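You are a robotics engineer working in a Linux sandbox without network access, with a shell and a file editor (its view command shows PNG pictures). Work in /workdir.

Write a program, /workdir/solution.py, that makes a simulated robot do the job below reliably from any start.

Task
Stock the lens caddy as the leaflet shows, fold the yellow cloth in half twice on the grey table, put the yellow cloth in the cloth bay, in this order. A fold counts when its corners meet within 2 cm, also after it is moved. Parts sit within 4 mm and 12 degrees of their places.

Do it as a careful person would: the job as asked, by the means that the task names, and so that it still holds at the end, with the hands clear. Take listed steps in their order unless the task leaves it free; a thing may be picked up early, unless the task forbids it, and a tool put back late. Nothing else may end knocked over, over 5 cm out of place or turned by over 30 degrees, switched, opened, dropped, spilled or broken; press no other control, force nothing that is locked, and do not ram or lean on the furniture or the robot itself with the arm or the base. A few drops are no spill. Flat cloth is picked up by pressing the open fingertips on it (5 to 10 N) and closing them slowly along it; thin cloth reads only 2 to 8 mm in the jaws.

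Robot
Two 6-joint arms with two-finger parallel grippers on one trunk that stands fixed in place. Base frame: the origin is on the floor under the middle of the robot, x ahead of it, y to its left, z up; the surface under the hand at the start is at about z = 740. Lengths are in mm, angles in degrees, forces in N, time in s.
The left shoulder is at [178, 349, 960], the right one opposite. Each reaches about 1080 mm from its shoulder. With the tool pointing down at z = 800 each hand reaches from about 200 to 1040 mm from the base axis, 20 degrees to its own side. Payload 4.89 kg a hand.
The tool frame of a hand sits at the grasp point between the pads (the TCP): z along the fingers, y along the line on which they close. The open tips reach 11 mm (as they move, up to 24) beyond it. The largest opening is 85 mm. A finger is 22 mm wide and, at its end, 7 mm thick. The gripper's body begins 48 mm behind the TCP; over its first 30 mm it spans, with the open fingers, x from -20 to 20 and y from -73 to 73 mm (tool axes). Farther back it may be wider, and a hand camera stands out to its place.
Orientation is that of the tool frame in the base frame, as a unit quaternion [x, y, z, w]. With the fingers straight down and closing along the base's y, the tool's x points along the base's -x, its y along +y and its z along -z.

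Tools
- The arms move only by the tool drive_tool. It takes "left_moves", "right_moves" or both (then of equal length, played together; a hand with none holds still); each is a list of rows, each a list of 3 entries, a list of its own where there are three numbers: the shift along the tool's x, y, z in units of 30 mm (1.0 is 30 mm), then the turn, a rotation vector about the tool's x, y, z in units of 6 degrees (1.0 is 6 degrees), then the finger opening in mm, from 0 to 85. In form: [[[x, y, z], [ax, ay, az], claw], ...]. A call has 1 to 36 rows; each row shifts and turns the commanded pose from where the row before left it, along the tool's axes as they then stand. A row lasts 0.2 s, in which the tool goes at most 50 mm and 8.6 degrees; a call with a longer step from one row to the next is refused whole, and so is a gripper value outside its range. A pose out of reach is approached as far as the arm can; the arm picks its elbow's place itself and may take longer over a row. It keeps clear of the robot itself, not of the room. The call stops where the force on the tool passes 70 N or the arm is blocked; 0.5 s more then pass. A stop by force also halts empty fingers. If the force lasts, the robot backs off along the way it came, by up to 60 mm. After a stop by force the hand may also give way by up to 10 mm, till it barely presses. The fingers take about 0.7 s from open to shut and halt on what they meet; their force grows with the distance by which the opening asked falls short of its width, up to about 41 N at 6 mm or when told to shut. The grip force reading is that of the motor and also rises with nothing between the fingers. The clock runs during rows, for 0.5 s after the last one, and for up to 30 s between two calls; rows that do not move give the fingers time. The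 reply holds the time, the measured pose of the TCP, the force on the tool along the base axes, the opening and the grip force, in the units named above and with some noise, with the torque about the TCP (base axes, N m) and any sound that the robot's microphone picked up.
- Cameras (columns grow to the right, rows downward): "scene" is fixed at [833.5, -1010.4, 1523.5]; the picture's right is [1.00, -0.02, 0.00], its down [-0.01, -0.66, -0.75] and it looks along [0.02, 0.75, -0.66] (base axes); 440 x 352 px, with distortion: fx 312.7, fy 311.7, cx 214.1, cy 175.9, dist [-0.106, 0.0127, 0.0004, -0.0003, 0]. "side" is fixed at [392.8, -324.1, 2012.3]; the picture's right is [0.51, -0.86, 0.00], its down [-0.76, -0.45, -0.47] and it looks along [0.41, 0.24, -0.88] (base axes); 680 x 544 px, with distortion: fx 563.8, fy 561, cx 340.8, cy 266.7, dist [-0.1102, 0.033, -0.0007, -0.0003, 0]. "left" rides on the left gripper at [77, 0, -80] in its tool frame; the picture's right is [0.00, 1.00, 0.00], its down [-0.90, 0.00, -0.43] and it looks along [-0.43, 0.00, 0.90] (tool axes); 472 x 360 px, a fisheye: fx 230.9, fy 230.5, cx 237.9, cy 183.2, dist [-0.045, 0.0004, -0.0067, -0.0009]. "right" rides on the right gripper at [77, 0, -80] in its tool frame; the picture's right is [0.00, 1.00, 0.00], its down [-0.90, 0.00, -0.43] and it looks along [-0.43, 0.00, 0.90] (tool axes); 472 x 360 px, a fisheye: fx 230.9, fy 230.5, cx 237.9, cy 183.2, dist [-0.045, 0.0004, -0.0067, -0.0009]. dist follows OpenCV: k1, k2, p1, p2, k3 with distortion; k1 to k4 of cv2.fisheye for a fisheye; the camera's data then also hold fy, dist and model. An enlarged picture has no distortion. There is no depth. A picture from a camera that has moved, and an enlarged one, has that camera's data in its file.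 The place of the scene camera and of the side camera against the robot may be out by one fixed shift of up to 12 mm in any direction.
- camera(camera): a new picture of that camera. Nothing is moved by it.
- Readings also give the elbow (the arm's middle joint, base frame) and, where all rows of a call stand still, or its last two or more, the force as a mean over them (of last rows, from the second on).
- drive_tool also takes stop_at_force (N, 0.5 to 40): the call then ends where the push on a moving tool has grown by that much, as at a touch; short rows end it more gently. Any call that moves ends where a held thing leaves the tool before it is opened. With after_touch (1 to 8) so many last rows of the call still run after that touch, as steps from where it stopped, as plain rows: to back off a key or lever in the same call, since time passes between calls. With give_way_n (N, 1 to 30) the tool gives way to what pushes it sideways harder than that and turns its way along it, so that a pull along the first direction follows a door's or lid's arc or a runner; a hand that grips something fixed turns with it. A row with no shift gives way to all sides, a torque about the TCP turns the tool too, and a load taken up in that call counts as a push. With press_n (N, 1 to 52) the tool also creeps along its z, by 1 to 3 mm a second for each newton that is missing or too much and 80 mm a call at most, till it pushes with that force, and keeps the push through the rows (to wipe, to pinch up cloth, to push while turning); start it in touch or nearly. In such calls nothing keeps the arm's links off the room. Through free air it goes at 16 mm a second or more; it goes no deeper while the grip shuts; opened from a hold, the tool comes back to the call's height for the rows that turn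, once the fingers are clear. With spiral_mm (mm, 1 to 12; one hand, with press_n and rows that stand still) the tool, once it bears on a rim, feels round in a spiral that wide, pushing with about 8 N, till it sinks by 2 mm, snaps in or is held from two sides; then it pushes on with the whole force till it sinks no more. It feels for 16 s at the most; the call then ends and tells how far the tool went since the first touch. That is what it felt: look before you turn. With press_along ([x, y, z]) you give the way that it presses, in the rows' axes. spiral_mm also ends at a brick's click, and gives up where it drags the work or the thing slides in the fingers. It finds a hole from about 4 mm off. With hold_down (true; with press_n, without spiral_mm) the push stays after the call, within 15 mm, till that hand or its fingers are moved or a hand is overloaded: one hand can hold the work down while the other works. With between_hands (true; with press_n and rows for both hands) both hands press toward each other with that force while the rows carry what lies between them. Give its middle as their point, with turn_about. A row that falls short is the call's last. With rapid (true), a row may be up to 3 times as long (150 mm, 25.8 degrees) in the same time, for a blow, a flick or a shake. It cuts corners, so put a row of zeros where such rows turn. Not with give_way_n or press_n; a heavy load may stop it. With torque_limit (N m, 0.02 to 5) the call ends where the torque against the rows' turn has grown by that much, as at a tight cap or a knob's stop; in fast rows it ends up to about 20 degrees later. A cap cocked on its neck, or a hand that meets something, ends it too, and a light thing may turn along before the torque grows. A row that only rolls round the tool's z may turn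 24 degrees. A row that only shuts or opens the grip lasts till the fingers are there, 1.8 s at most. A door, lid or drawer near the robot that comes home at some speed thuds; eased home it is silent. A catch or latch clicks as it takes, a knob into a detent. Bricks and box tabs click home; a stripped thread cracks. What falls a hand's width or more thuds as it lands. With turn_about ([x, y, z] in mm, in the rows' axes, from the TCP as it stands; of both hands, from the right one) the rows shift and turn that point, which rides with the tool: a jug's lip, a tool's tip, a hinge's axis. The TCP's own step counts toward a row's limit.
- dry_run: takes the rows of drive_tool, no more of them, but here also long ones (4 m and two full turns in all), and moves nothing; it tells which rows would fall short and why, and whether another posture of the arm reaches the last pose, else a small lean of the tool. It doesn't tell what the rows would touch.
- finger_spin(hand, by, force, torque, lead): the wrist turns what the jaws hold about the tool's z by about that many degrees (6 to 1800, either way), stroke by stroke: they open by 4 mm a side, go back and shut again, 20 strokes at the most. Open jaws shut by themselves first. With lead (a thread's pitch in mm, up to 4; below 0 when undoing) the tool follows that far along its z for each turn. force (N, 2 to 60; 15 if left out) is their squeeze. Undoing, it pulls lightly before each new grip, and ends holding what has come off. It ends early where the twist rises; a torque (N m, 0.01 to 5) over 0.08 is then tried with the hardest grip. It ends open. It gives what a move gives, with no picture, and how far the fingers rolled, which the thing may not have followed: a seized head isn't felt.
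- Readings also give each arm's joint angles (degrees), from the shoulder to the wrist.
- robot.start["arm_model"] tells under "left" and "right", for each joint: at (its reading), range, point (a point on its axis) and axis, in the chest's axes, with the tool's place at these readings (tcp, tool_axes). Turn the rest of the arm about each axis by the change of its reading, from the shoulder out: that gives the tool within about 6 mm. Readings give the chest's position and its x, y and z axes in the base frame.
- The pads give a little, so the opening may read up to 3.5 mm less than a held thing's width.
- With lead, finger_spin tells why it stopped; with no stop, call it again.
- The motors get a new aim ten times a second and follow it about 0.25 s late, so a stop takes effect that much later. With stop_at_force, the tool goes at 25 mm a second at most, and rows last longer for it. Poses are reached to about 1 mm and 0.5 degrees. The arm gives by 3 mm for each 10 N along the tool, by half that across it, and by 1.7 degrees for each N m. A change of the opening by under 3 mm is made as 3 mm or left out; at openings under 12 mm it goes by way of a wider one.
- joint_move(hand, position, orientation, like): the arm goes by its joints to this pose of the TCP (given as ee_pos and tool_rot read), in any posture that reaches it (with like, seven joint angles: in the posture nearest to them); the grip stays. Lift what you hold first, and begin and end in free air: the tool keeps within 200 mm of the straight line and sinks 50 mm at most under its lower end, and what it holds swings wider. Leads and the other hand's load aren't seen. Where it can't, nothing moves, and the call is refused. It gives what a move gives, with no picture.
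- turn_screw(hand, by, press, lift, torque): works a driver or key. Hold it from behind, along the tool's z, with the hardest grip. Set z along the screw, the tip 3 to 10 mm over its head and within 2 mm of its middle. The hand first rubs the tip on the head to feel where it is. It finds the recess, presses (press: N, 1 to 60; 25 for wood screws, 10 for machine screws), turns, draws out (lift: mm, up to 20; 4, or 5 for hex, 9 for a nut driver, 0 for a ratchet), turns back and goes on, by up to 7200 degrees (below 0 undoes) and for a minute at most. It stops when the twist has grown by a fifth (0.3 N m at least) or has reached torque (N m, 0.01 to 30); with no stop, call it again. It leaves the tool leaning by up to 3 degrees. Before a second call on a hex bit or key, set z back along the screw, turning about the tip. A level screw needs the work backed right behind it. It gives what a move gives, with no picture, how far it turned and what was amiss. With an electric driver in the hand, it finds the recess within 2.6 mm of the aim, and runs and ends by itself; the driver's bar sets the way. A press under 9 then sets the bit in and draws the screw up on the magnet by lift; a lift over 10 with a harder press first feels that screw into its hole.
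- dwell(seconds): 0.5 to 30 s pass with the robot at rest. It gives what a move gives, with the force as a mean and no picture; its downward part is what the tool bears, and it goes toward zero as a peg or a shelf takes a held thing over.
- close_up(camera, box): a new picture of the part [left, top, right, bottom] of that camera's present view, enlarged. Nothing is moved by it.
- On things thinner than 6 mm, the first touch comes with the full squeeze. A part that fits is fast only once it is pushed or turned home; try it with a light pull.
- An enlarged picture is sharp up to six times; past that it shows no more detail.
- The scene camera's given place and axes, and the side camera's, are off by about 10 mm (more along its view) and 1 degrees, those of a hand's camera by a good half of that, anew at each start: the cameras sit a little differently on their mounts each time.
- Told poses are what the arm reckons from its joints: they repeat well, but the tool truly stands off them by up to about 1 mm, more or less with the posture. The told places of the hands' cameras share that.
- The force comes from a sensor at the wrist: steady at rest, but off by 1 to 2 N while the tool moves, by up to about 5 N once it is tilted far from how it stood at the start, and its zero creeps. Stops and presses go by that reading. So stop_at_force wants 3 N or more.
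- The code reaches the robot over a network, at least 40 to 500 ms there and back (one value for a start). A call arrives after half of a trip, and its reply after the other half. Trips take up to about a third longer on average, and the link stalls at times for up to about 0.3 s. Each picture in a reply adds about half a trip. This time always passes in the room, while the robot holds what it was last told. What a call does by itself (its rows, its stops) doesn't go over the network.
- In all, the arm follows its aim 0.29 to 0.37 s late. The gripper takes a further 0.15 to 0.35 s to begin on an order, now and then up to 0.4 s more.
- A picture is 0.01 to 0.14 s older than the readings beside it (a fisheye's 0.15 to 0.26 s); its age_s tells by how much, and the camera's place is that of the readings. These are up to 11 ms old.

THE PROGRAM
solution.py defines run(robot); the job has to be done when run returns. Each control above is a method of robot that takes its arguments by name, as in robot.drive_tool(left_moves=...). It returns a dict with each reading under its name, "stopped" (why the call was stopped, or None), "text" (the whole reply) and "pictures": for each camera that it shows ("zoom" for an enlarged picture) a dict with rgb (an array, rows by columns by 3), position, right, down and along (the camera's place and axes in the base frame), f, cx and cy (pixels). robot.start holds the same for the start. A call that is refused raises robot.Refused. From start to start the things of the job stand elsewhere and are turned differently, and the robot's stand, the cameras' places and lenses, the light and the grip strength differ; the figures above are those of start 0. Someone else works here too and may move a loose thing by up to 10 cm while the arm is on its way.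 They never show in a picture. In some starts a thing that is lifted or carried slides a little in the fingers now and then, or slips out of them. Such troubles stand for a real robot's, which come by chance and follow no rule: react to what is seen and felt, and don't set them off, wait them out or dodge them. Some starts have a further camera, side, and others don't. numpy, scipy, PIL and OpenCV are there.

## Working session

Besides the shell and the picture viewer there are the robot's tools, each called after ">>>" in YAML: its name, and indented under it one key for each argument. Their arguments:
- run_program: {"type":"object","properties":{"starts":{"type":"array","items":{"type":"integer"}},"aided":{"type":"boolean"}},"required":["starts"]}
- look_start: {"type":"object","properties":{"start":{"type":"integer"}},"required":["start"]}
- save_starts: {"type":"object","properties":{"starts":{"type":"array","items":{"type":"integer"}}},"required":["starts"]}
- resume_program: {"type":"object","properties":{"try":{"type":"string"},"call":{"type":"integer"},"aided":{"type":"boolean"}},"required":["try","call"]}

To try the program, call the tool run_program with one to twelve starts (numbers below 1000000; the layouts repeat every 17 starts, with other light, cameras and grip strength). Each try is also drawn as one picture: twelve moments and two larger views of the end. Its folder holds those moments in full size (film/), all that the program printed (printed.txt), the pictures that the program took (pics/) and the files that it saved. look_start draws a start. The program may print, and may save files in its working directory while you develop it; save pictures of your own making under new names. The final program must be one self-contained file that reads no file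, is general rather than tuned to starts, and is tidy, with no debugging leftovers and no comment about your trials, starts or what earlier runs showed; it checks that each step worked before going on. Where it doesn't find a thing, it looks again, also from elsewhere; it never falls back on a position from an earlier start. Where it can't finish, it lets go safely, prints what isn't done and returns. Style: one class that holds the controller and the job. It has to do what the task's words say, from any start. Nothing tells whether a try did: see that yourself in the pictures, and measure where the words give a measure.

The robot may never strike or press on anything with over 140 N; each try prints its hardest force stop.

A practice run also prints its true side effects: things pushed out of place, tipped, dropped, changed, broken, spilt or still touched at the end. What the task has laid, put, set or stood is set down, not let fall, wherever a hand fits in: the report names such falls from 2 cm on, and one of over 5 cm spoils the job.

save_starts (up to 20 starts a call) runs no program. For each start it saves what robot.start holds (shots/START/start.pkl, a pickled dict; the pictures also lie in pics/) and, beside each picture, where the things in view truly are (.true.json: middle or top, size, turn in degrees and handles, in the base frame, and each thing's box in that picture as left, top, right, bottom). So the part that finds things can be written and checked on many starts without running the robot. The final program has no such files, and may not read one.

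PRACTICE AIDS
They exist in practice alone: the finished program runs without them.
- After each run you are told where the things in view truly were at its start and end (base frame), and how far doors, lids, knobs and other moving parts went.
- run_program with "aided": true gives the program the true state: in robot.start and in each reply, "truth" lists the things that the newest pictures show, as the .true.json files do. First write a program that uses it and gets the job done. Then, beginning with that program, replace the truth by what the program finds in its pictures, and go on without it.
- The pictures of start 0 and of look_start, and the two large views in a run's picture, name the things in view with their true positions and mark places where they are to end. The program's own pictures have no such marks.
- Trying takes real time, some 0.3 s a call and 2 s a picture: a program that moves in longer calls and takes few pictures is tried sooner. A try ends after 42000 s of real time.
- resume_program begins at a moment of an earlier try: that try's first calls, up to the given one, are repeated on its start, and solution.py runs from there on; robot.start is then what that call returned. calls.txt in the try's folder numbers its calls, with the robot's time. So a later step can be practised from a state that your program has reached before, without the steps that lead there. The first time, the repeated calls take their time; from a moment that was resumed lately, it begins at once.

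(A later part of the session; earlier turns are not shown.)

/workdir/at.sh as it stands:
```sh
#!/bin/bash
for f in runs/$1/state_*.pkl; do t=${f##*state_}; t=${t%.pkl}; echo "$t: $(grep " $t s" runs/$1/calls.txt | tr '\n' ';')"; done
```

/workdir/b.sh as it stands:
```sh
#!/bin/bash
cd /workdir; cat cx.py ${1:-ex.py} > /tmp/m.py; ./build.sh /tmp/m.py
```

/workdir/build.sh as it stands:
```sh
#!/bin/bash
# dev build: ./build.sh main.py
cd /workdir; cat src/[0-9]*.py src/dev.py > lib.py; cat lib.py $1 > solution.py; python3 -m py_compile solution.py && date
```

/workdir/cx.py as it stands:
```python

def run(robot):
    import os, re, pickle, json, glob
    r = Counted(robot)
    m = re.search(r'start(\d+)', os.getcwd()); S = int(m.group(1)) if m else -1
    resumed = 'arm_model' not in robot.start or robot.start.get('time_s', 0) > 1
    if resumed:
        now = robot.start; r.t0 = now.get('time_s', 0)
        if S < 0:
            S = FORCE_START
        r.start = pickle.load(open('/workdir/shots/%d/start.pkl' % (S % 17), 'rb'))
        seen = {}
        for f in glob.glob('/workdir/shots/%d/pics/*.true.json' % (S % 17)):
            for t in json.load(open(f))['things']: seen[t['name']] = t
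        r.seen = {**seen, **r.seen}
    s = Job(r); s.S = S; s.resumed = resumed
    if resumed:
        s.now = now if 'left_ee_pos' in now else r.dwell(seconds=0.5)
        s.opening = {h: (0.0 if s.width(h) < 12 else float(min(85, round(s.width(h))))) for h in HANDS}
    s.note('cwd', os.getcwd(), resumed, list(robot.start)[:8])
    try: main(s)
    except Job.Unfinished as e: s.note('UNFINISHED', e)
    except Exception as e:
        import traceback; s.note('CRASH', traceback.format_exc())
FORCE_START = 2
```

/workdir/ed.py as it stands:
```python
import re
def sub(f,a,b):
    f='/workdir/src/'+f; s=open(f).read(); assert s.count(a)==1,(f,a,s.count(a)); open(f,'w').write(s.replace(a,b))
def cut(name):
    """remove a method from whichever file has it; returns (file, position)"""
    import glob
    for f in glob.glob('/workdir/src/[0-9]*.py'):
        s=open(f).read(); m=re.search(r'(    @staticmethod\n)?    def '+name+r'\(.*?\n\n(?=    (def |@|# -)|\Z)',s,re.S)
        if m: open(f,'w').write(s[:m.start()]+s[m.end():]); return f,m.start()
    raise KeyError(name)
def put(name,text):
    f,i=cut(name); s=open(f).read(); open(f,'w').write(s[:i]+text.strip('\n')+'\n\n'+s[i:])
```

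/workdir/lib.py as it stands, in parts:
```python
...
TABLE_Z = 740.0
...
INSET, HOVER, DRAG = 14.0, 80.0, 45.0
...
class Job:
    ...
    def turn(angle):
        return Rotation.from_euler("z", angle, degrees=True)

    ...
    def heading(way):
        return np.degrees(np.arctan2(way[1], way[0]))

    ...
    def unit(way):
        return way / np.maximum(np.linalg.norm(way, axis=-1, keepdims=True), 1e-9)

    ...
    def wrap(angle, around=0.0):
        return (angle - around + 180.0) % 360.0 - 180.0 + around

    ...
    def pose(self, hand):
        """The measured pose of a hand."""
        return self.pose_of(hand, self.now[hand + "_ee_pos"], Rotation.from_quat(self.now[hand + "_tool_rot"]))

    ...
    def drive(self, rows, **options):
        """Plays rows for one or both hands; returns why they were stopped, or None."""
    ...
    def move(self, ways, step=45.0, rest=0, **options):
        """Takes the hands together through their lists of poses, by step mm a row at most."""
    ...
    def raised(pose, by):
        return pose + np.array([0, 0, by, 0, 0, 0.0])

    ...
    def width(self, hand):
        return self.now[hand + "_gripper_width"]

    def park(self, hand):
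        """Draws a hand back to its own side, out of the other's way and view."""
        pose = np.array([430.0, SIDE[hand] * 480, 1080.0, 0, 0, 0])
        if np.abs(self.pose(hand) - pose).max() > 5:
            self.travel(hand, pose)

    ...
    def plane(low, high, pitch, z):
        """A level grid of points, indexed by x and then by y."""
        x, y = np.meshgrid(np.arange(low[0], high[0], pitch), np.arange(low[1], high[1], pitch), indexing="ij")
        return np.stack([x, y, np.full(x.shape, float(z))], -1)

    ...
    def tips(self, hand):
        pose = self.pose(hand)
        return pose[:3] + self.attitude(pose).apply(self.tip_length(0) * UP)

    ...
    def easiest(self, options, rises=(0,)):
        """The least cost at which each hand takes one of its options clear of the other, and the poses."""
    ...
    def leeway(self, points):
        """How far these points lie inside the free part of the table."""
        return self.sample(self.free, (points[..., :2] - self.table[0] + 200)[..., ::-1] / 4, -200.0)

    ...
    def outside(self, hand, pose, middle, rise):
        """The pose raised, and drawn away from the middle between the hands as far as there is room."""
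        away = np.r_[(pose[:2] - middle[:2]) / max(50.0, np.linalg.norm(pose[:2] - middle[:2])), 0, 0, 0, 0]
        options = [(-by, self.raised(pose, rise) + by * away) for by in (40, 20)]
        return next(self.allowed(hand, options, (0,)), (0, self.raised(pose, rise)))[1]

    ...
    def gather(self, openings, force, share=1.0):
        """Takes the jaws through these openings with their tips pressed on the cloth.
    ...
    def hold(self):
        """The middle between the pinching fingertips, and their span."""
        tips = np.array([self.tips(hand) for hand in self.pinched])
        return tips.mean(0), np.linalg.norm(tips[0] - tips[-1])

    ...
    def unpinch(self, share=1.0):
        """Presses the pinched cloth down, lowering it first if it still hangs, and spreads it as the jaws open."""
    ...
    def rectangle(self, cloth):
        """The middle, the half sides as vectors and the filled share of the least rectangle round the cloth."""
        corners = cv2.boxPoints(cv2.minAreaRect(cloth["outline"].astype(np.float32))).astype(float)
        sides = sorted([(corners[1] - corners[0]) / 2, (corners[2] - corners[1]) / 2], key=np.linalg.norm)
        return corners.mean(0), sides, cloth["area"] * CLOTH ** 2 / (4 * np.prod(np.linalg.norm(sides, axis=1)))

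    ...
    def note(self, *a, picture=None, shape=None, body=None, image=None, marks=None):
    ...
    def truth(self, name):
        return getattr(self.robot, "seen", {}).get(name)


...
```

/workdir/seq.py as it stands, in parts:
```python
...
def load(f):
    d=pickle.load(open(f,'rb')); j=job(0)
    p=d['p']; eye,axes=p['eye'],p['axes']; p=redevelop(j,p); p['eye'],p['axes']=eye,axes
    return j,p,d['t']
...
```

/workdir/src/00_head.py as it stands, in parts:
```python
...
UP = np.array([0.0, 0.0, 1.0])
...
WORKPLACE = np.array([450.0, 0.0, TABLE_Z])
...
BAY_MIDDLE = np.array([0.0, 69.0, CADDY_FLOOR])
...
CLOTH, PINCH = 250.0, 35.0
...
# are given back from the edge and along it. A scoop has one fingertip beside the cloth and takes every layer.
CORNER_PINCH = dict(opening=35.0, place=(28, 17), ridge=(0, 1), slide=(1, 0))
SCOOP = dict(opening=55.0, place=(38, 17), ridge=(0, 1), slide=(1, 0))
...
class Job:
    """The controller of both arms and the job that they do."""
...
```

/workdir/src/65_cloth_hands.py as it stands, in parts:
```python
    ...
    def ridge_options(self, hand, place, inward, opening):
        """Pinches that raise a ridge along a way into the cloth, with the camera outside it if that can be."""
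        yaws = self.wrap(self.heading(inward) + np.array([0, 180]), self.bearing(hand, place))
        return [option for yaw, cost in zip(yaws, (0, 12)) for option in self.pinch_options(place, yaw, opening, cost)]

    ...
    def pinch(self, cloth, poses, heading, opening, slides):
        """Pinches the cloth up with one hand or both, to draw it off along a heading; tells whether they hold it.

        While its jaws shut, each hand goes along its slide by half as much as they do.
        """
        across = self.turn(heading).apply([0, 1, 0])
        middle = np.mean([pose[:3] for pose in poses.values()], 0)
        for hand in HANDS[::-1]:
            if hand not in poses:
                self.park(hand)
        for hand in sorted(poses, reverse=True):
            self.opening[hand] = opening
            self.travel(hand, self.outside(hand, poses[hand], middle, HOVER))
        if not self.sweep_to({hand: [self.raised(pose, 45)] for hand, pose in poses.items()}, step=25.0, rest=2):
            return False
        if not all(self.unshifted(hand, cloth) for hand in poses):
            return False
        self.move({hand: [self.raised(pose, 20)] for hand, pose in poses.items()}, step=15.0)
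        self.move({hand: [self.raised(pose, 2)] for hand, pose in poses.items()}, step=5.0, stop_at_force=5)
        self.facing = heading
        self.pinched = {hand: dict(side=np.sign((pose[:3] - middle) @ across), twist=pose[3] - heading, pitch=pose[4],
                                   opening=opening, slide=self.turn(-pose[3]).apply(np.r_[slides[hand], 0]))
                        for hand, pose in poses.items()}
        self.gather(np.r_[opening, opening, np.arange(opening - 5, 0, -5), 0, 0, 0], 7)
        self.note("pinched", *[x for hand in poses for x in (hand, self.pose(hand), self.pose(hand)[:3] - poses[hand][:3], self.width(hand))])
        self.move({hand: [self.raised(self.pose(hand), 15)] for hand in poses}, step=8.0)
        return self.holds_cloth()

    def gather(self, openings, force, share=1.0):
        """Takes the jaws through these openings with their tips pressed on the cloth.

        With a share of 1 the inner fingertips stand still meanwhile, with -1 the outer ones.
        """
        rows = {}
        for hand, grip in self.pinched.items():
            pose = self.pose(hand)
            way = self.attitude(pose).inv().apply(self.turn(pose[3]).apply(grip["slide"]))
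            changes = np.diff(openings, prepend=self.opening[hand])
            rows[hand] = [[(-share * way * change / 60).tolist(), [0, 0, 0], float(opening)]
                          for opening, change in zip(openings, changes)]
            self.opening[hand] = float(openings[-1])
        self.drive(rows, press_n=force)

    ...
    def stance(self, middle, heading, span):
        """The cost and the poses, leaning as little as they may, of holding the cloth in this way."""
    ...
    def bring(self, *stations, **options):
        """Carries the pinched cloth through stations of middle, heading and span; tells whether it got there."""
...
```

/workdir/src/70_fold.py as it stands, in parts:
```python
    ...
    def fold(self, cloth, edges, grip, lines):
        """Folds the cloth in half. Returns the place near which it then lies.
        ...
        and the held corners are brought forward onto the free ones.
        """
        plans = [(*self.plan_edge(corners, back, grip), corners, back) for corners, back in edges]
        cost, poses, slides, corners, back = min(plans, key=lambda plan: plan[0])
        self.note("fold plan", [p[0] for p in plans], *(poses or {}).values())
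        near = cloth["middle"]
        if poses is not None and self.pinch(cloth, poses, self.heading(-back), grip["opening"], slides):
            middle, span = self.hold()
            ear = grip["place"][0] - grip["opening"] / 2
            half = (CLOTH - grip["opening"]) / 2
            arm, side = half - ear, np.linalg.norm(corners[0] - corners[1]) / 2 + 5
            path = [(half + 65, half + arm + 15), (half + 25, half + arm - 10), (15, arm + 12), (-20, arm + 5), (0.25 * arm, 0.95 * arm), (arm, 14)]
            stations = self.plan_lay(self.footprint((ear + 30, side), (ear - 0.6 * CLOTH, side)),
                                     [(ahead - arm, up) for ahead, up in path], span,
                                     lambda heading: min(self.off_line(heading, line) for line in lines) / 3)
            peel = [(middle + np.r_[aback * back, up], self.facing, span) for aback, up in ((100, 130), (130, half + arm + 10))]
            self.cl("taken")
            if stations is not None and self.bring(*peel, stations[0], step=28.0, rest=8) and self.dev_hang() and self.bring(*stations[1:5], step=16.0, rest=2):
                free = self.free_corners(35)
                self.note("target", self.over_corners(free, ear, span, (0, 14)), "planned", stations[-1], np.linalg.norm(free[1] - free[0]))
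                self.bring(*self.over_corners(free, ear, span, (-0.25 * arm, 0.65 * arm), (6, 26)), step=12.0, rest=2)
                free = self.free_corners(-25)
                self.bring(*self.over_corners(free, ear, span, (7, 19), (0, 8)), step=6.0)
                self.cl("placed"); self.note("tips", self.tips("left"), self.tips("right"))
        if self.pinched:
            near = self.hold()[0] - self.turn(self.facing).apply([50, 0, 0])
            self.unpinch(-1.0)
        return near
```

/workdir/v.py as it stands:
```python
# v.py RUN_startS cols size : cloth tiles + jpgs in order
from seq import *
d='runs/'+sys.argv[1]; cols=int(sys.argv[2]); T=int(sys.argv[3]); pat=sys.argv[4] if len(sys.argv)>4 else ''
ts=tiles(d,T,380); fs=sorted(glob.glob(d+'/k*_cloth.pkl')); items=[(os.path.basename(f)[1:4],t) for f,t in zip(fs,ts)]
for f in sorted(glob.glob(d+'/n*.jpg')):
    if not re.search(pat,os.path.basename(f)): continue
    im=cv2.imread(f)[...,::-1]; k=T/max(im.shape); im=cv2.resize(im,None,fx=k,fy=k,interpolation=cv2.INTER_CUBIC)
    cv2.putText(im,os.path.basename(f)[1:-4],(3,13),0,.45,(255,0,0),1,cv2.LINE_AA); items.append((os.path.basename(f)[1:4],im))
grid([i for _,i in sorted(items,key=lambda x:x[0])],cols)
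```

```bash
cd /workdir; cut -c1-220 runs/032_start1/log.txt | grep -v " n0"; python3 v.py 032_start1 6 320
```

```text
    0  328.2 c0  cwd /workdir/runs/032_start1 True ['stopped', 'text', 'time_s', 'left_ee_pos', 'left_tool_rot', 'left_force', 'left_mean force', 'left_moment']
    0  328.2 c0  LOADED /workdir/runs/023_start1/state_328.2.pkl
    8  331.6 c3  CL STATE 0 [[710, -277, 741], [475, -244, 741], [490, 0, 749], [729, -31, 741]] 753.00 0.89 sides [247.0,237.0,245.0,241.0] diag [354.0,331.0]
    8  331.6 c3  rect [603.2,-141.6] [15.6,124.6] [127.1,-15.9] 0.91
    8  331.6 c3  fold plan [np.float64(0.7147128804744417), np.float64(0.5848406013896389), np.float64(15.523189766434806), np.float64(22.446858965672977)] [518.7,-20.2,764.2,-93.5,0.0,0.0] [506.0,-228.6,764.2,86.5,0.0,0
   45  348.8 c9  pinched left [535.4,-21.8,765.2,-93.7,0.2,0.0] [16.7,-1.6,1.0] 8.30 right [522.7,-230.5,765.1,86.5,0.1,0.1] [16.7,-1.9,0.9] 2.20
   54  350.0 c10  lay plan 22.64 (array([ 601., -164.,  754.]), np.float64(225.00000000000003), np.float64(209.70810861780808))
   54  350.0 c10  CL taken [[707, -277, 741], [515, -249, 742], [526, 0, 746], [729, -32, 741]] 766.00 0.78 sides [246.0,194.0,249.0,206.0] diag [331.0,305.0]
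   90  356.3 c11  CL hang [[643, -323, 767], [630, -310, 949], [453, -134, 952], [478, -143, 753]] 974.00 0.10 sides [245.0,183.0,250.0,201.0] diag [326.0,299.0]
   90  356.3 c11  widths 8.30 2.20
  127  361.6 c15  CL look [[677, -280, 743], [735, -206, 821], [557, -29, 826], [503, -107, 743]] 848.00 0.48 sides [245.0,122.0,251.0,126.0] diag [290.0,264.0]
  127  361.6 c15  free corners [504.8,-107.4] [677.0,-277.5] err [-1.8,0.4,3.0] [0.0,-2.5,3.0]
  129  361.6 c16  target [(array([ 598.25296274, -184.97093499,  754.        ]), np.float64(225.35697132852582), np.float64(209.70810861780808))] planned (array([ 601., -164.,  754.]), np.float64(225.00000000000003), np.
  156  365.8 c19  CL look [[674, -284, 743], [677, -281, 754], [497, -106, 760], [504, -107, 743]] 782.00 0.39 sides [245.0,12.0,251.0,18.0] diag [252.0,246.0]
  156  365.8 c19  free corners [506.0,-108.0] [673.9,-281.4] err [-2.0,1.0,3.0] [0.1,-2.6,3.0]
  170  368.4 c21  CL placed [[670, -288, 741], [676, -286, 742], [503, -103, 742], [508, -102, 742]] 773.00 0.42 sides [247.0,6.0,252.0,5.0] diag [249.0,249.0]
  170  368.4 c21  tips [524.9,-113.3,747.8] [670.5,-263.4,748.1]
  177  369.4 c22  CL touch [[671, -288, 741], [675, -287, 741], [501, -105, 741], [508, -103, 741]] 772.00 0.41 sides [247.0,4.0,252.0,7.0] diag [250.0,248.0]
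  202  372.6 c23  released at [539.5,-99.4,763.6,-46.3,0.2,0.1] [685.2,-248.9,763.7,134.2,-0.2,0.1]
  202  372.6 c23  CL opened [[677, -283, 741], [675, -286, 744], [504, -103, 743], [526, -84, 743]] 772.00 0.46 sides [250.0,5.0,250.0,29.0] diag [250.0,251.0]
  226  384.6 c29  CL STATE 1 [[677, -283, 741], [677, -286, 742], [502, -107, 746], [526, -82, 741]] 772.00 0.46 sides [251.0,3.0,250.0,35.0] diag [248.0,254.0]
  230  387.0 c32  SAVED
  230  387.0 c32  rect [632.4,-160.6] [50.1,42.5] [83.2,-98.1] 0.90
  230  387.0 c32  fold plan [np.float64(20.363013310573834), np.float64(11.8843177111144)] [611.5,-65.2,761.5,-140.2,8.0,0.0] [541.5,-123.5,761.5,39.8,8.0,0.0]
  252  400.5 c37  stop stopped in row 4 (right hand): the force on the tool changed by as much as was asked; the commanded pose now l
  276  404.3 c38  pinched left [628.6,-86.8,766.9,-140.2,7.7,0.0] [17.1,-21.6,5.4] 2.90 right [559.8,-143.8,766.4,39.9,8.3,-0.2] [18.3,-20.3,4.9] 2.50
  287  405.5 c39  lay plan 19.35 (array([529., -56., 754.]), np.float64(180.00000000000003), np.float64(83.57464345464336))
  287  405.5 c39  CL taken [[683, -279, 741], [684, -284, 741], [535, -149, 760], [562, -99, 749]] 781.00 0.38 sides [217.0,5.0,202.0,58.0] diag [198.0,222.0]
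  339  412.4 c40  CL hang [[457, -87, 749], [463, -105, 753], [442, -123, 943], [424, -73, 933]] 964.00 0.08 sides [187.0,19.0,192.0,54.0] diag [198.0,187.0]
  339  412.4 c40  widths 2.90 2.20
  393  417.5 c44  CL look [[496, -80, 741], [504, -97, 741], [581, -122, 825], [564, -70, 814]] 846.00 0.22 sides [100.0,19.0,117.0,56.0] diag [127.0,98.0]
  393  417.5 c44  free corners [508.7,-11.1] [508.1,-96.8] err [-12.7,-68.9,1.0] [-4.1,-0.2,1.0]
  396  417.5 c45  target [(array([518.91971623, -54.02275967, 754.        ]), np.float64(179.59533031250808), np.float64(83.57464345464336))] planned (array([529., -56., 754.]), np.float64(180.00000000000003), np.float64
  430  421.4 c48  CL look [[491, -81, 741], [501, -100, 741], [500, -121, 770], [483, -71, 759]] 790.00 0.22 sides [22.0,21.0,36.0,54.0] diag [50.0,39.0]
  430  421.4 c48  free corners [503.3,2.3] [501.9,-100.3] err [-20.3,-73.3,19.0] [-0.9,0.3,1.0]
  450  424.0 c50  CL placed [[492, -79, 741], [504, -101, 741], [500, -111, 752], [483, -67, 742]] 771.00 0.22 sides [15.0,25.0,15.0,48.0] diag [35.0,40.0]
  450  424.0 c50  tips [513.5,-7.4,748.6] [512.3,-91.4,747.6]
  464  425.3 c51  stop stopped in row 1 (right hand): the force on the tool changed by as much as was asked; the commanded pose now l
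  464  425.3 c51  CL touch [[492, -79, 741], [503, -101, 740], [500, -110, 752], [483, -67, 742]] 770.00 0.22 sides [15.0,25.0,15.0,47.0] diag [34.0,39.0]
  495  429.3 c52  released at [543.8,-7.4,760.8,-90.6,-0.3,0.2] [542.0,-98.1,761.8,88.9,23.7,0.3]
  495  429.3 c52  CL opened [[545, -78, 741], [559, -100, 741], [506, -117, 745], [508, -71, 741]] 761.00 0.31 sides [38.0,26.0,56.0,46.0] diag [55.0,59.0]
  517  440.9 c58  CL STATE 2 [[545, -78, 741], [559, -100, 741], [507, -117, 746], [508, -71, 741]] 762.00 0.31 sides [38.0,26.0,55.0,46.0] diag [55.0,59.0]
  521  443.3 c61  SAVED
```

View /tmp/a.png

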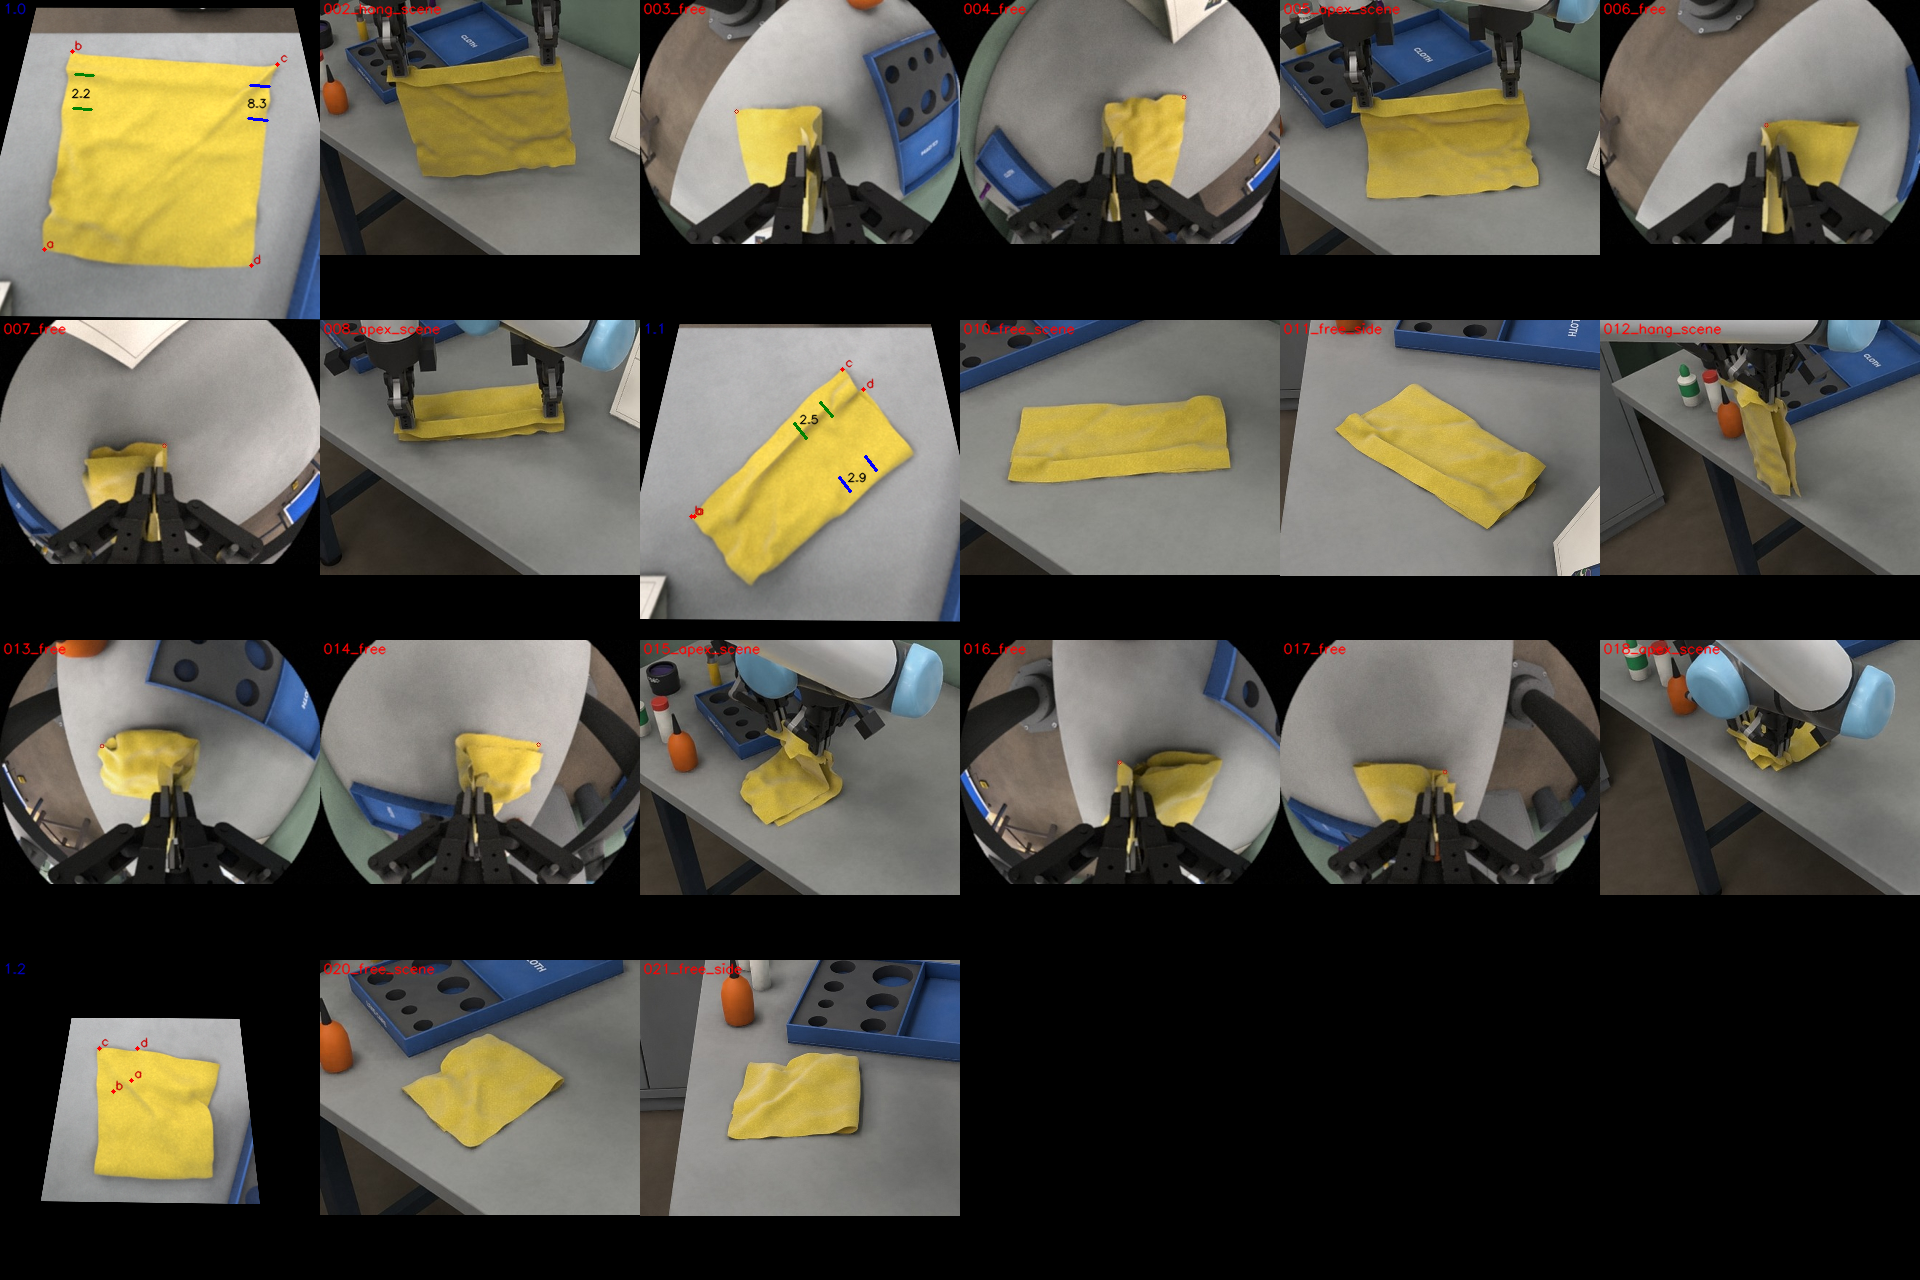

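```bash
cd /workdir; python3 - <<'E'
from ed import *
sub('00_head.py','CORNER_PINCH = dict(opening=35.0, place=(28, 17), ridge=(0, 1), slide=(1, 0))','CORNER_PINCH = dict(opening=32.0, place=(16, 27), ridge=(1, 0), slide=(0, 1), release=1.0)')
sub('00_head.py','slide=(1, 0))','slide=(1, 0), release=-1.0)')
sub('70_fold.py','''            ear = grip["place"][0] - grip["opening"] / 2
            half = (CLOTH - grip["opening"]) / 2
''','''            gathered = grip["opening"] * grip["slide"][0]
            ear, half = grip["place"][0] - gathered / 2, (CLOTH - gathered) / 2
''')
sub('70_fold.py','self.unpinch(-1.0)','self.save(); self.unpinch(grip["release"])')
sub('70_fold.py','(7, 19), (0, 8))','(5, 19), (0, 10))')
E
cat > e8.py <<'E'
def main(s):
    s.load(); s.unshifted = lambda *a: True
    cloth, q = s.view('0')
    s.fold(cloth, [e[:2] for e in s.dev_edges(cloth, True)], CORNER_PINCH, (45, 135))
    cloth, q = s.view('1'); s.shot('free', s.truth('yellow cloth')['centre'], 300); s.save()
E
./b.sh e8.py
```

```text
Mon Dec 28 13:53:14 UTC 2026
```

>>> resume_program:
  try: "023_start1"
  call: 131
  aided: true

```text
start 1: the program ran to its end; ended at 387 s after 33 calls; force stops 0; side effects: none; picture: runs/033_start1/film.png
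truly, at the start (base frame, mm): lens caddy middle [747.0, 116.0, 754.0], turned -105.0 degrees; spare lens middle [621.0, 337.0, 761.0], turned -152.0 degrees; air blower middle [508.0, 126.0, 789.0], turned -51.0 degrees; wipes tin middle [744.0, 332.0, 768.0], turned -39.0 degrees; lens fluid bottle middle [516.0, 258.0, 780.0], turned 106.0 degrees; swab tube middle [533.0, 204.0, 778.0], turned -127.0 degrees; lens brush middle [687.0, 280.0, 778.0], turned 57.0 degrees; inspection torch middle [868.0, 274.0, 777.0], turned -145.0 degrees; yellow cloth middle [609.0, -263.0, 754.0], its own corners [[617.0, -139.0, 742.0], [644.0, -228.0, 741.0], [660.0, -372.0, 741.0], [596.0, -252.0, 778.0]], 21% lying open; grey table top [699.0, -155.0, 740.0], turned -90.0 degrees; cloth bay top [813.0, 98.0, 744.0], turned -105.0 degrees
truly, at the end (base frame, mm): lens caddy middle [747.0, 116.0, 754.0], turned -105.0 degrees; spare lens middle [621.0, 337.0, 761.0], turned -152.0 degrees; air blower middle [508.0, 126.0, 789.0], turned -51.0 degrees; wipes tin middle [744.0, 332.0, 768.0], turned -39.0 degrees; lens fluid bottle middle [516.0, 258.0, 780.0], turned 106.0 degrees; swab tube middle [533.0, 204.0, 778.0], turned -127.0 degrees; lens brush middle [687.0, 280.0, 778.0], turned 57.0 degrees; inspection torch middle [868.0, 274.0, 777.0], turned -145.0 degrees; yellow cloth middle [643.0, -90.0, 745.0], its own corners [[717.0, -221.0, 742.0], [680.0, -213.0, 743.0], [515.0, -40.0, 742.0], [515.0, -70.0, 743.0]], 50% lying open; grey table top [699.0, -155.0, 740.0], turned -90.0 degrees; cloth bay top [813.0, 98.0, 744.0], turned -105.0 degrees
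```

```bash
cd /workdir; cut -c1-220 runs/033_start1/log.txt | grep -v " n0"; python3 v.py 033_start1 4 400
```

```text
    0  328.2 c0  cwd /workdir/runs/033_start1 True ['stopped', 'text', 'time_s', 'left_ee_pos', 'left_tool_rot', 'left_force', 'left_mean force', 'left_moment']
    0  328.2 c0  LOADED /workdir/runs/023_start1/state_328.2.pkl
    8  331.6 c3  CL STATE 0 [[710, -277, 741], [475, -244, 741], [490, 0, 749], [729, -31, 741]] 753.00 0.89 sides [247.0,237.0,245.0,241.0] diag [354.0,331.0]
    8  331.6 c3  rect [603.2,-141.3] [15.5,124.3] [127.0,-15.8] 0.91
    8  331.6 c3  fold plan [np.float64(20.59567505504077), np.float64(0.552144771361256), np.float64(17.286812462043184), np.float64(19.84134783985037)] [506.2,-29.6,764.4,-3.3,0.0,0.0] [495.3,-218.6,764.4,-3.3,0.0,0.0]
   44  348.1 c9  pinched left [505.7,-45.8,765.1,-3.4,-0.1,-0.0] [-0.5,-16.2,0.7] 2.20 right [497.5,-202.5,765.2,-3.6,0.3,0.0] [2.2,16.1,0.8] 2.20
   52  349.3 c10  lay plan 29.52 (array([ 613., -164.,  754.]), np.float64(224.99999999999997), np.float64(156.78703888120694))
   52  349.3 c10  CL taken [[710, -278, 741], [475, -207, 741], [487, -37, 742], [729, -30, 741]] 766.00 0.82 sides [249.0,245.0,170.0,242.0] diag [328.0,310.0]
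   95  356.1 c11  CL hang [[642, -316, 801], [602, -295, 976], [484, -178, 976], [494, -137, 788]] 1001.00 0.23 sides [233.0,181.0,166.0,193.0] diag [273.0,268.0]
   95  356.1 c11  widths 2.20 2.20
  137  361.9 c15  CL look [[732, -241, 742], [713, -178, 829], [598, -60, 830], [555, -70, 743]] 854.00 0.43 sides [246.0,109.0,165.0,98.0] diag [242.0,210.0]
  137  361.9 c15  free corners [557.6,-70.5] [731.2,-238.8] err [-2.6,0.5,3.0] [0.8,-2.2,2.0]
  140  361.9 c16  target [(array([ 655.55984936, -143.1443433 ,  754.        ]), np.float64(225.87890988863828), np.float64(156.78703888120694))] planned (array([ 613., -164.,  754.]), np.float64(224.99999999999997), np.
  168  365.9 c19  CL look [[731, -242, 742], [705, -216, 746], [578, -104, 754], [556, -69, 743]] 783.00 0.45 sides [246.0,37.0,170.0,43.0] diag [206.0,209.0]
  168  365.9 c19  free corners [557.9,-69.4] [731.5,-240.9] err [-1.9,0.4,3.0] [-0.5,-1.1,2.0]
  184  368.4 c21  CL placed [[733, -243, 742], [713, -219, 742], [579, -95, 745], [556, -69, 743]] 774.00 0.45 sides [248.0,31.0,183.0,35.0] diag [214.0,217.0]
  184  368.4 c21  tips [600.9,-88.7,750.5] [711.1,-198.2,750.0]
  193  369.6 c22  SAVED
  206  371.0 c23  stop stopped in row 2 (right hand): the force on the tool changed by as much as was asked; the commanded pose now l
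  206  371.0 c23  CL touch [[733, -243, 742], [713, -220, 743], [578, -95, 743], [556, -70, 743]] 773.00 0.45 sides [248.0,30.0,184.0,33.0] diag [214.0,217.0]
  228  374.0 c24  released at [587.9,-75.5,764.1,45.0,0.0,-0.5] [718.1,-216.6,765.6,45.5,23.9,-0.0]
  228  374.0 c24  CL opened [[736, -247, 740], [731, -241, 741], [558, -76, 745], [551, -65, 742]] 770.00 0.48 sides [260.0,8.0,239.0,13.0] diag [247.0,252.0]
  259  384.4 c30  CL STATE 1 [[717, -221, 742], [680, -213, 743], [515, -40, 742], [515, -70, 743]] 768.00 0.50 sides [252.0,38.0,239.0,30.0] diag [271.0,218.0]
  264  386.8 c33  SAVED
```

View /tmp/a.png

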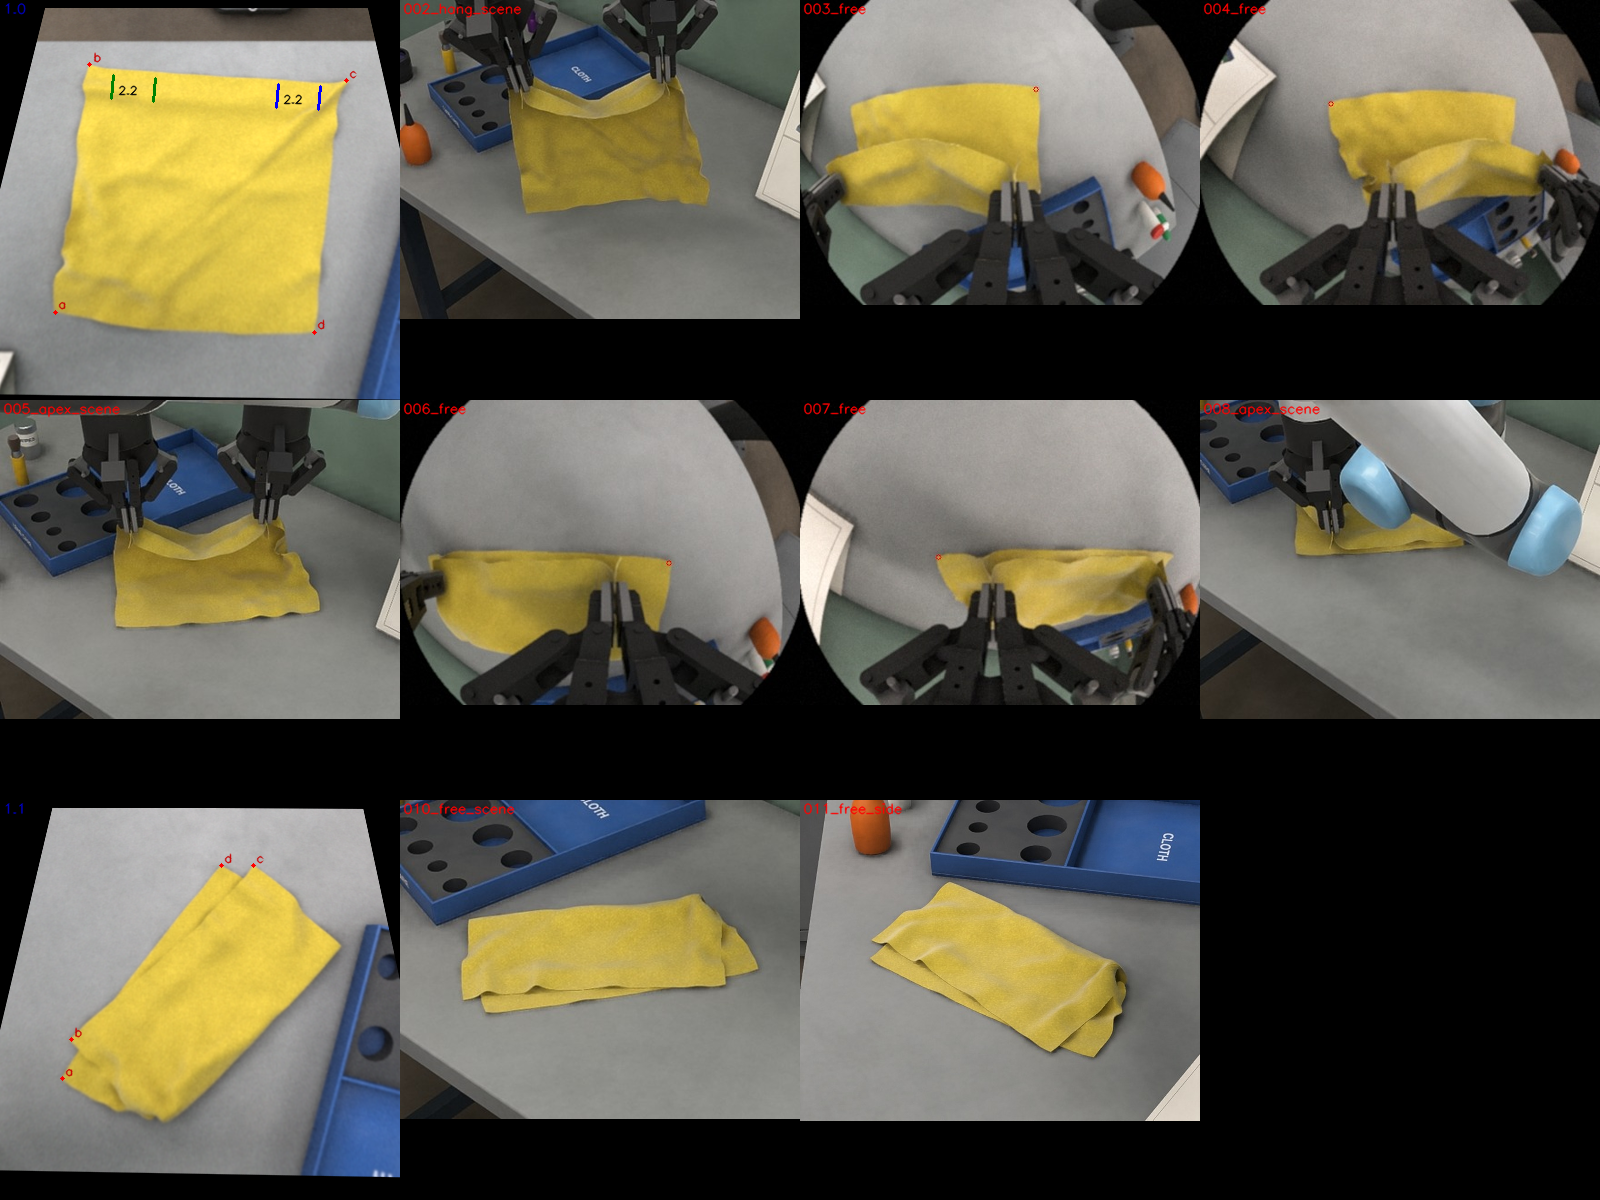

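```bash
cd /workdir
./at.sh 033_start1
cat > e9.py <<'E'
FORCE, MORE = 5, 8
def main(s):
    s.load(); hands = list(s.pinched); s.cl('placed')
    s.move({hand: [s.raised(s.pose(hand), TABLE_Z + 3 - s.tips(hand)[2])] for hand in hands}, step=4.0, stop_at_force=4)
    o = 32 + MORE
    s.gather(np.r_[0, 0, 0, np.linspace(12, o, int(o / 5)), o, o], FORCE); s.cl('opened'); s.note(s.now['left_force'], s.now['right_force'])
    s.gather(np.r_[o, o, o, o, o], 1.5); s.cl('eased'); s.note(s.now['left_force'], s.now['right_force'])
    s.move({h: [s.raised(s.pose(h), 3)] for h in hands}, step=0.6); s.cl('up3'); s.note(s.now['left_force'], s.now['right_force'])
    s.move({h: [s.raised(s.pose(h), 30)] for h in hands}, step=8.); s.cl('up30'); middle = s.hold()[0]; s.pinched = {}
    s.move({hand: [s.outside(hand, s.pose(hand), middle, HOVER - 30)] for hand in hands}, step=25.0)
    cloth, q = s.view('1'); s.shot('free', s.truth('yellow cloth')['centre'], 300); s.save()
E
./b.sh e9.py
```

```text
369.6: 153 369.6 s dwell;
386.8: 164 386.8 s dwell;
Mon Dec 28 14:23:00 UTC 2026
```

>>> resume_program:
  try: "033_start1"
  call: 153
  aided: true

```text
start 1: the program ran to its end; ended at 391 s after 13 calls; force stops 0; side effects: none; picture: runs/034_start1/film.png
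truly, at the start (base frame, mm): lens caddy middle [747.0, 116.0, 754.0], turned -105.0 degrees; spare lens middle [621.0, 337.0, 761.0], turned -152.0 degrees; air blower middle [508.0, 126.0, 789.0], turned -51.0 degrees; wipes tin middle [744.0, 332.0, 768.0], turned -39.0 degrees; lens fluid bottle middle [516.0, 258.0, 780.0], turned 106.0 degrees; swab tube middle [533.0, 204.0, 778.0], turned -127.0 degrees; lens brush middle [687.0, 280.0, 778.0], turned 57.0 degrees; inspection torch middle [868.0, 274.0, 777.0], turned -145.0 degrees; yellow cloth middle [609.0, -263.0, 754.0], its own corners [[617.0, -139.0, 742.0], [644.0, -228.0, 741.0], [660.0, -372.0, 741.0], [596.0, -252.0, 778.0]], 21% lying open; grey table top [699.0, -155.0, 740.0], turned -90.0 degrees; cloth bay top [813.0, 98.0, 744.0], turned -105.0 degrees
truly, at the end (base frame, mm): lens caddy middle [747.0, 116.0, 754.0], turned -105.0 degrees; spare lens middle [621.0, 337.0, 761.0], turned -152.0 degrees; air blower middle [508.0, 126.0, 789.0], turned -51.0 degrees; wipes tin middle [744.0, 332.0, 768.0], turned -39.0 degrees; lens fluid bottle middle [516.0, 258.0, 780.0], turned 106.0 degrees; swab tube middle [533.0, 204.0, 778.0], turned -127.0 degrees; lens brush middle [687.0, 280.0, 778.0], turned 57.0 degrees; inspection torch middle [868.0, 274.0, 777.0], turned -145.0 degrees; yellow cloth middle [679.0, -113.0, 745.0], its own corners [[732.0, -244.0, 741.0], [731.0, -241.0, 742.0], [556.0, -78.0, 743.0], [550.0, -64.0, 743.0]], 47% lying open; grey table top [699.0, -155.0, 740.0], turned -90.0 degrees; cloth bay top [813.0, 98.0, 744.0], turned -105.0 degrees
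```

```bash
cd /workdir; d=$(ls -d runs/*_start1 | tail -1); echo $d; cut -c1-220 $d/log.txt | grep -v " n0"; python3 v.py ${d#runs/} 3 400
```

```text
runs/034_start1
    0  369.6 c0  cwd /workdir/runs/034_start1 True ['stopped', 'text', 'time_s', 'left_ee_pos', 'left_tool_rot', 'left_force', 'left_mean force', 'left_moment']
    0  369.6 c0  LOADED /workdir/runs/033_start1/state_369.6.pkl
    0  369.6 c0  CL placed [[733, -243, 742], [714, -219, 742], [579, -94, 745], [555, -69, 743]] 774.00 0.45 sides [249.0,31.0,184.0,35.0] diag [214.0,219.0]
   12  371.0 c1  stop stopped in row 2 (right hand): the force on the tool changed by as much as was asked; the commanded pose now l
   36  374.3 c2  CL opened [[734, -244, 740], [732, -244, 741], [557, -77, 741], [549, -63, 743]] 769.00 0.47 sides [259.0,2.0,242.0,16.0] diag [243.0,257.0]
   36  374.3 c2  [0.4, -0.7, 4.3] [-1.4, 0.5, 5.7]
   50  376.1 c3  CL eased [[734, -244, 740], [732, -244, 741], [557, -77, 741], [549, -63, 742]] 769.00 0.47 sides [259.0,2.0,242.0,16.0] diag [243.0,257.0]
   50  376.1 c3  [-0.1, -0.1, 1.3] [-0.1, 0.4, 1.7]
   61  377.9 c4  CL up3 [[732, -244, 741], [731, -241, 742], [556, -77, 744], [550, -64, 743]] 770.00 0.47 sides [256.0,3.0,240.0,14.0] diag [243.0,253.0]
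   61  377.9 c4  [-0.7, 0.6, 0.2] [0.4, 0.2, 0.1]
   67  379.5 c5  CL up30 [[732, -244, 741], [731, -241, 742], [556, -78, 743], [550, -64, 743]] 770.00 0.47 sides [256.0,3.0,239.0,15.0] diag [242.0,253.0]
   88  388.5 c10  CL STATE 1 [[732, -244, 741], [731, -241, 742], [556, -78, 743], [550, -64, 743]] 770.00 0.47 sides [256.0,3.0,239.0,15.0] diag [242.0,253.0]
   92  391.0 c13  SAVED
```

View /tmp/a.png

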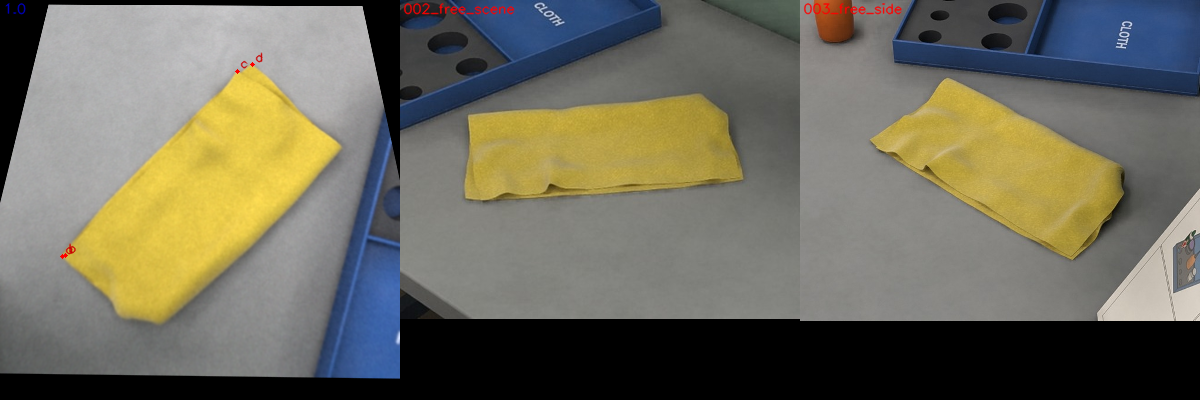

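```bash
cd /workdir; ./at.sh 034_start1; python3 - <<'E'
from ed import *
put('unpinch','''
    def unpinch(self, spread=True, floor=TABLE_Z):
        """Sets the pinched cloth down, lowering it first if it still hangs, and lifts the hands off it.

        To spread it, the fingertips press on it while they part, and come off it gently, as it is stretched then.
        """
        middle, span = self.hold()
        if middle[2] > floor + 30:
            places = self.plane(self.table[0], self.table[1], 20.0, TABLE_Z).reshape(-1, 3)
            place = places[np.argmax(np.minimum(self.leeway(places), 150) - np.linalg.norm(places - WORKPLACE, axis=1) / 5)]
            self.note("LOWERING", middle, place)
            self.bring((np.r_[place[:2], middle[2]], self.facing, span), step=25.0)
            self.bring((place + 18 * UP, self.facing, span), step=25.0)
        middle, hands = self.hold()[0], list(self.pinched)
        self.move({hand: [self.raised(self.pose(hand), floor + 4 - self.tips(hand)[2])] for hand in hands},
                  step=5.0, stop_at_force=4)
        self.cl("touch")
        if spread:
            opening = min(85, self.pinched[hands[0]]["opening"] + 15)
            self.gather(np.r_[0, 0, 0, np.linspace(12, opening, int(opening / 5)), opening, opening], press_n=6)
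            self.move({hand: [self.raised(self.pose(hand), 4)] for hand in hands}, step=0.6)
        else:
            self.move({hand: [self.raised(self.pose(hand), 2)] for hand in hands})
            self.gather(np.r_[12, 12, 18, 24, 24, 24], -1.0)
        self.note("released at", *[self.pose(h) for h in hands]); self.cl("opened")
        self.pinched = {}
        self.move({hand: [self.raised(self.pose(hand), 35)] for hand in hands}, step=10.0)
        self.move({hand: [self.outside(hand, self.pose(hand), middle, HOVER - 35)] for hand in hands}, step=25.0)
''')
sub('65_cloth_hands.py','def gather(self, openings, force, share=1.0):','def gather(self, openings, share=1.0, **options):')
sub('65_cloth_hands.py','self.drive(rows, press_n=force)','self.drive(rows, **options)')
sub('65_cloth_hands.py','0, 0, 0], 7)','0, 0, 0], press_n=7)')
sub('00_head.py','release=1.0','release=True'); sub('00_head.py','release=-1.0','release=False')
E
cat >> src/dev.py <<'E'
def _carry(s, cloth, corner, opening=75.0, at=65, hand='left'):
    mid, sides, fill = s.rectangle(cloth); inward = s.unit(mid - corner)
    cost, poses = s.easiest({hand: s.ridge_options(hand, corner + at * inward, inward, opening)}, (0, HOVER))
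    ok = s.pinch(cloth, poses, s.heading(-inward), opening, {hand: np.zeros(2)}); s.cl('taken')
    m = s.hold()[0]; off = (mid - m[:2]) @ inward
    s.bring((m + 110 * UP, s.facing, 0), step=15.0, rest=3); s.cl('lifted'); s.note('width', s.width(hand)); s.shot('lifted', s.hold()[0] - 30 * UP, 260)
    bay = s.caddy[0] + s.caddy[1].apply(BAY_MIDDLE); yaw = s.heading(s.caddy[1].apply([1, 0, 0])); plans = []
    for k in range(4):
        h = s.wrap(yaw + 45 + 90 * k, s.facing); end = bay + off * s.turn(h).apply([1, 0, 0])
        plans.append((s.stance(end + 10 * UP, h, 0)[0] + abs(h - s.facing) / 20, h, end))
    _, h, end = min(plans, key=lambda p: p[0]); way = s.turn(h).apply([1, 0, 0]); s.note('bay plans', [p[:2] for p in plans])
    s.bring((end - 25 * way + 125 * UP, h, 0), step=25.0, rest=3); s.cl('over bay'); s.shot('over', s.hold()[0] - 50 * UP, 300, ('scene',))
    s.bring((end - 25 * way + 70 * UP, h, 0), (end + 12 * UP, h, 0), step=12.0, rest=1); s.cl('in bay'); s.shot('in', s.hold()[0], 300, ('scene',)); s.save()
    s.unpinch(True, bay[2])
Job.carry = _carry
E
cat > e8.py <<'E'
def main(s):
    s.load(); s.unshifted = lambda *a: True
    cloth, q = s.view('1')
    s.fold(cloth, [e[:2] for e in s.dev_edges(cloth)], SCOOP, (90,))
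    cloth, q = s.view('2'); s.shot('free', s.truth('yellow cloth')['centre'], 260); s.save()
    mid, (a, b), _ = s.rectangle(cloth)
    s.carry(cloth, min([mid + i * a + j * b for i in (1, -1) for j in (1, -1)], key=lambda p: np.linalg.norm(p - q.mean(0)[:2])))
    s.park('left'); s.cl('END'); s.shot('end', s.truth('yellow cloth')['centre'], 260)
E
./b.sh e8.py
```

```text
391.0: 166 391.0 s dwell;
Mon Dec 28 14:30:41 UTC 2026
```

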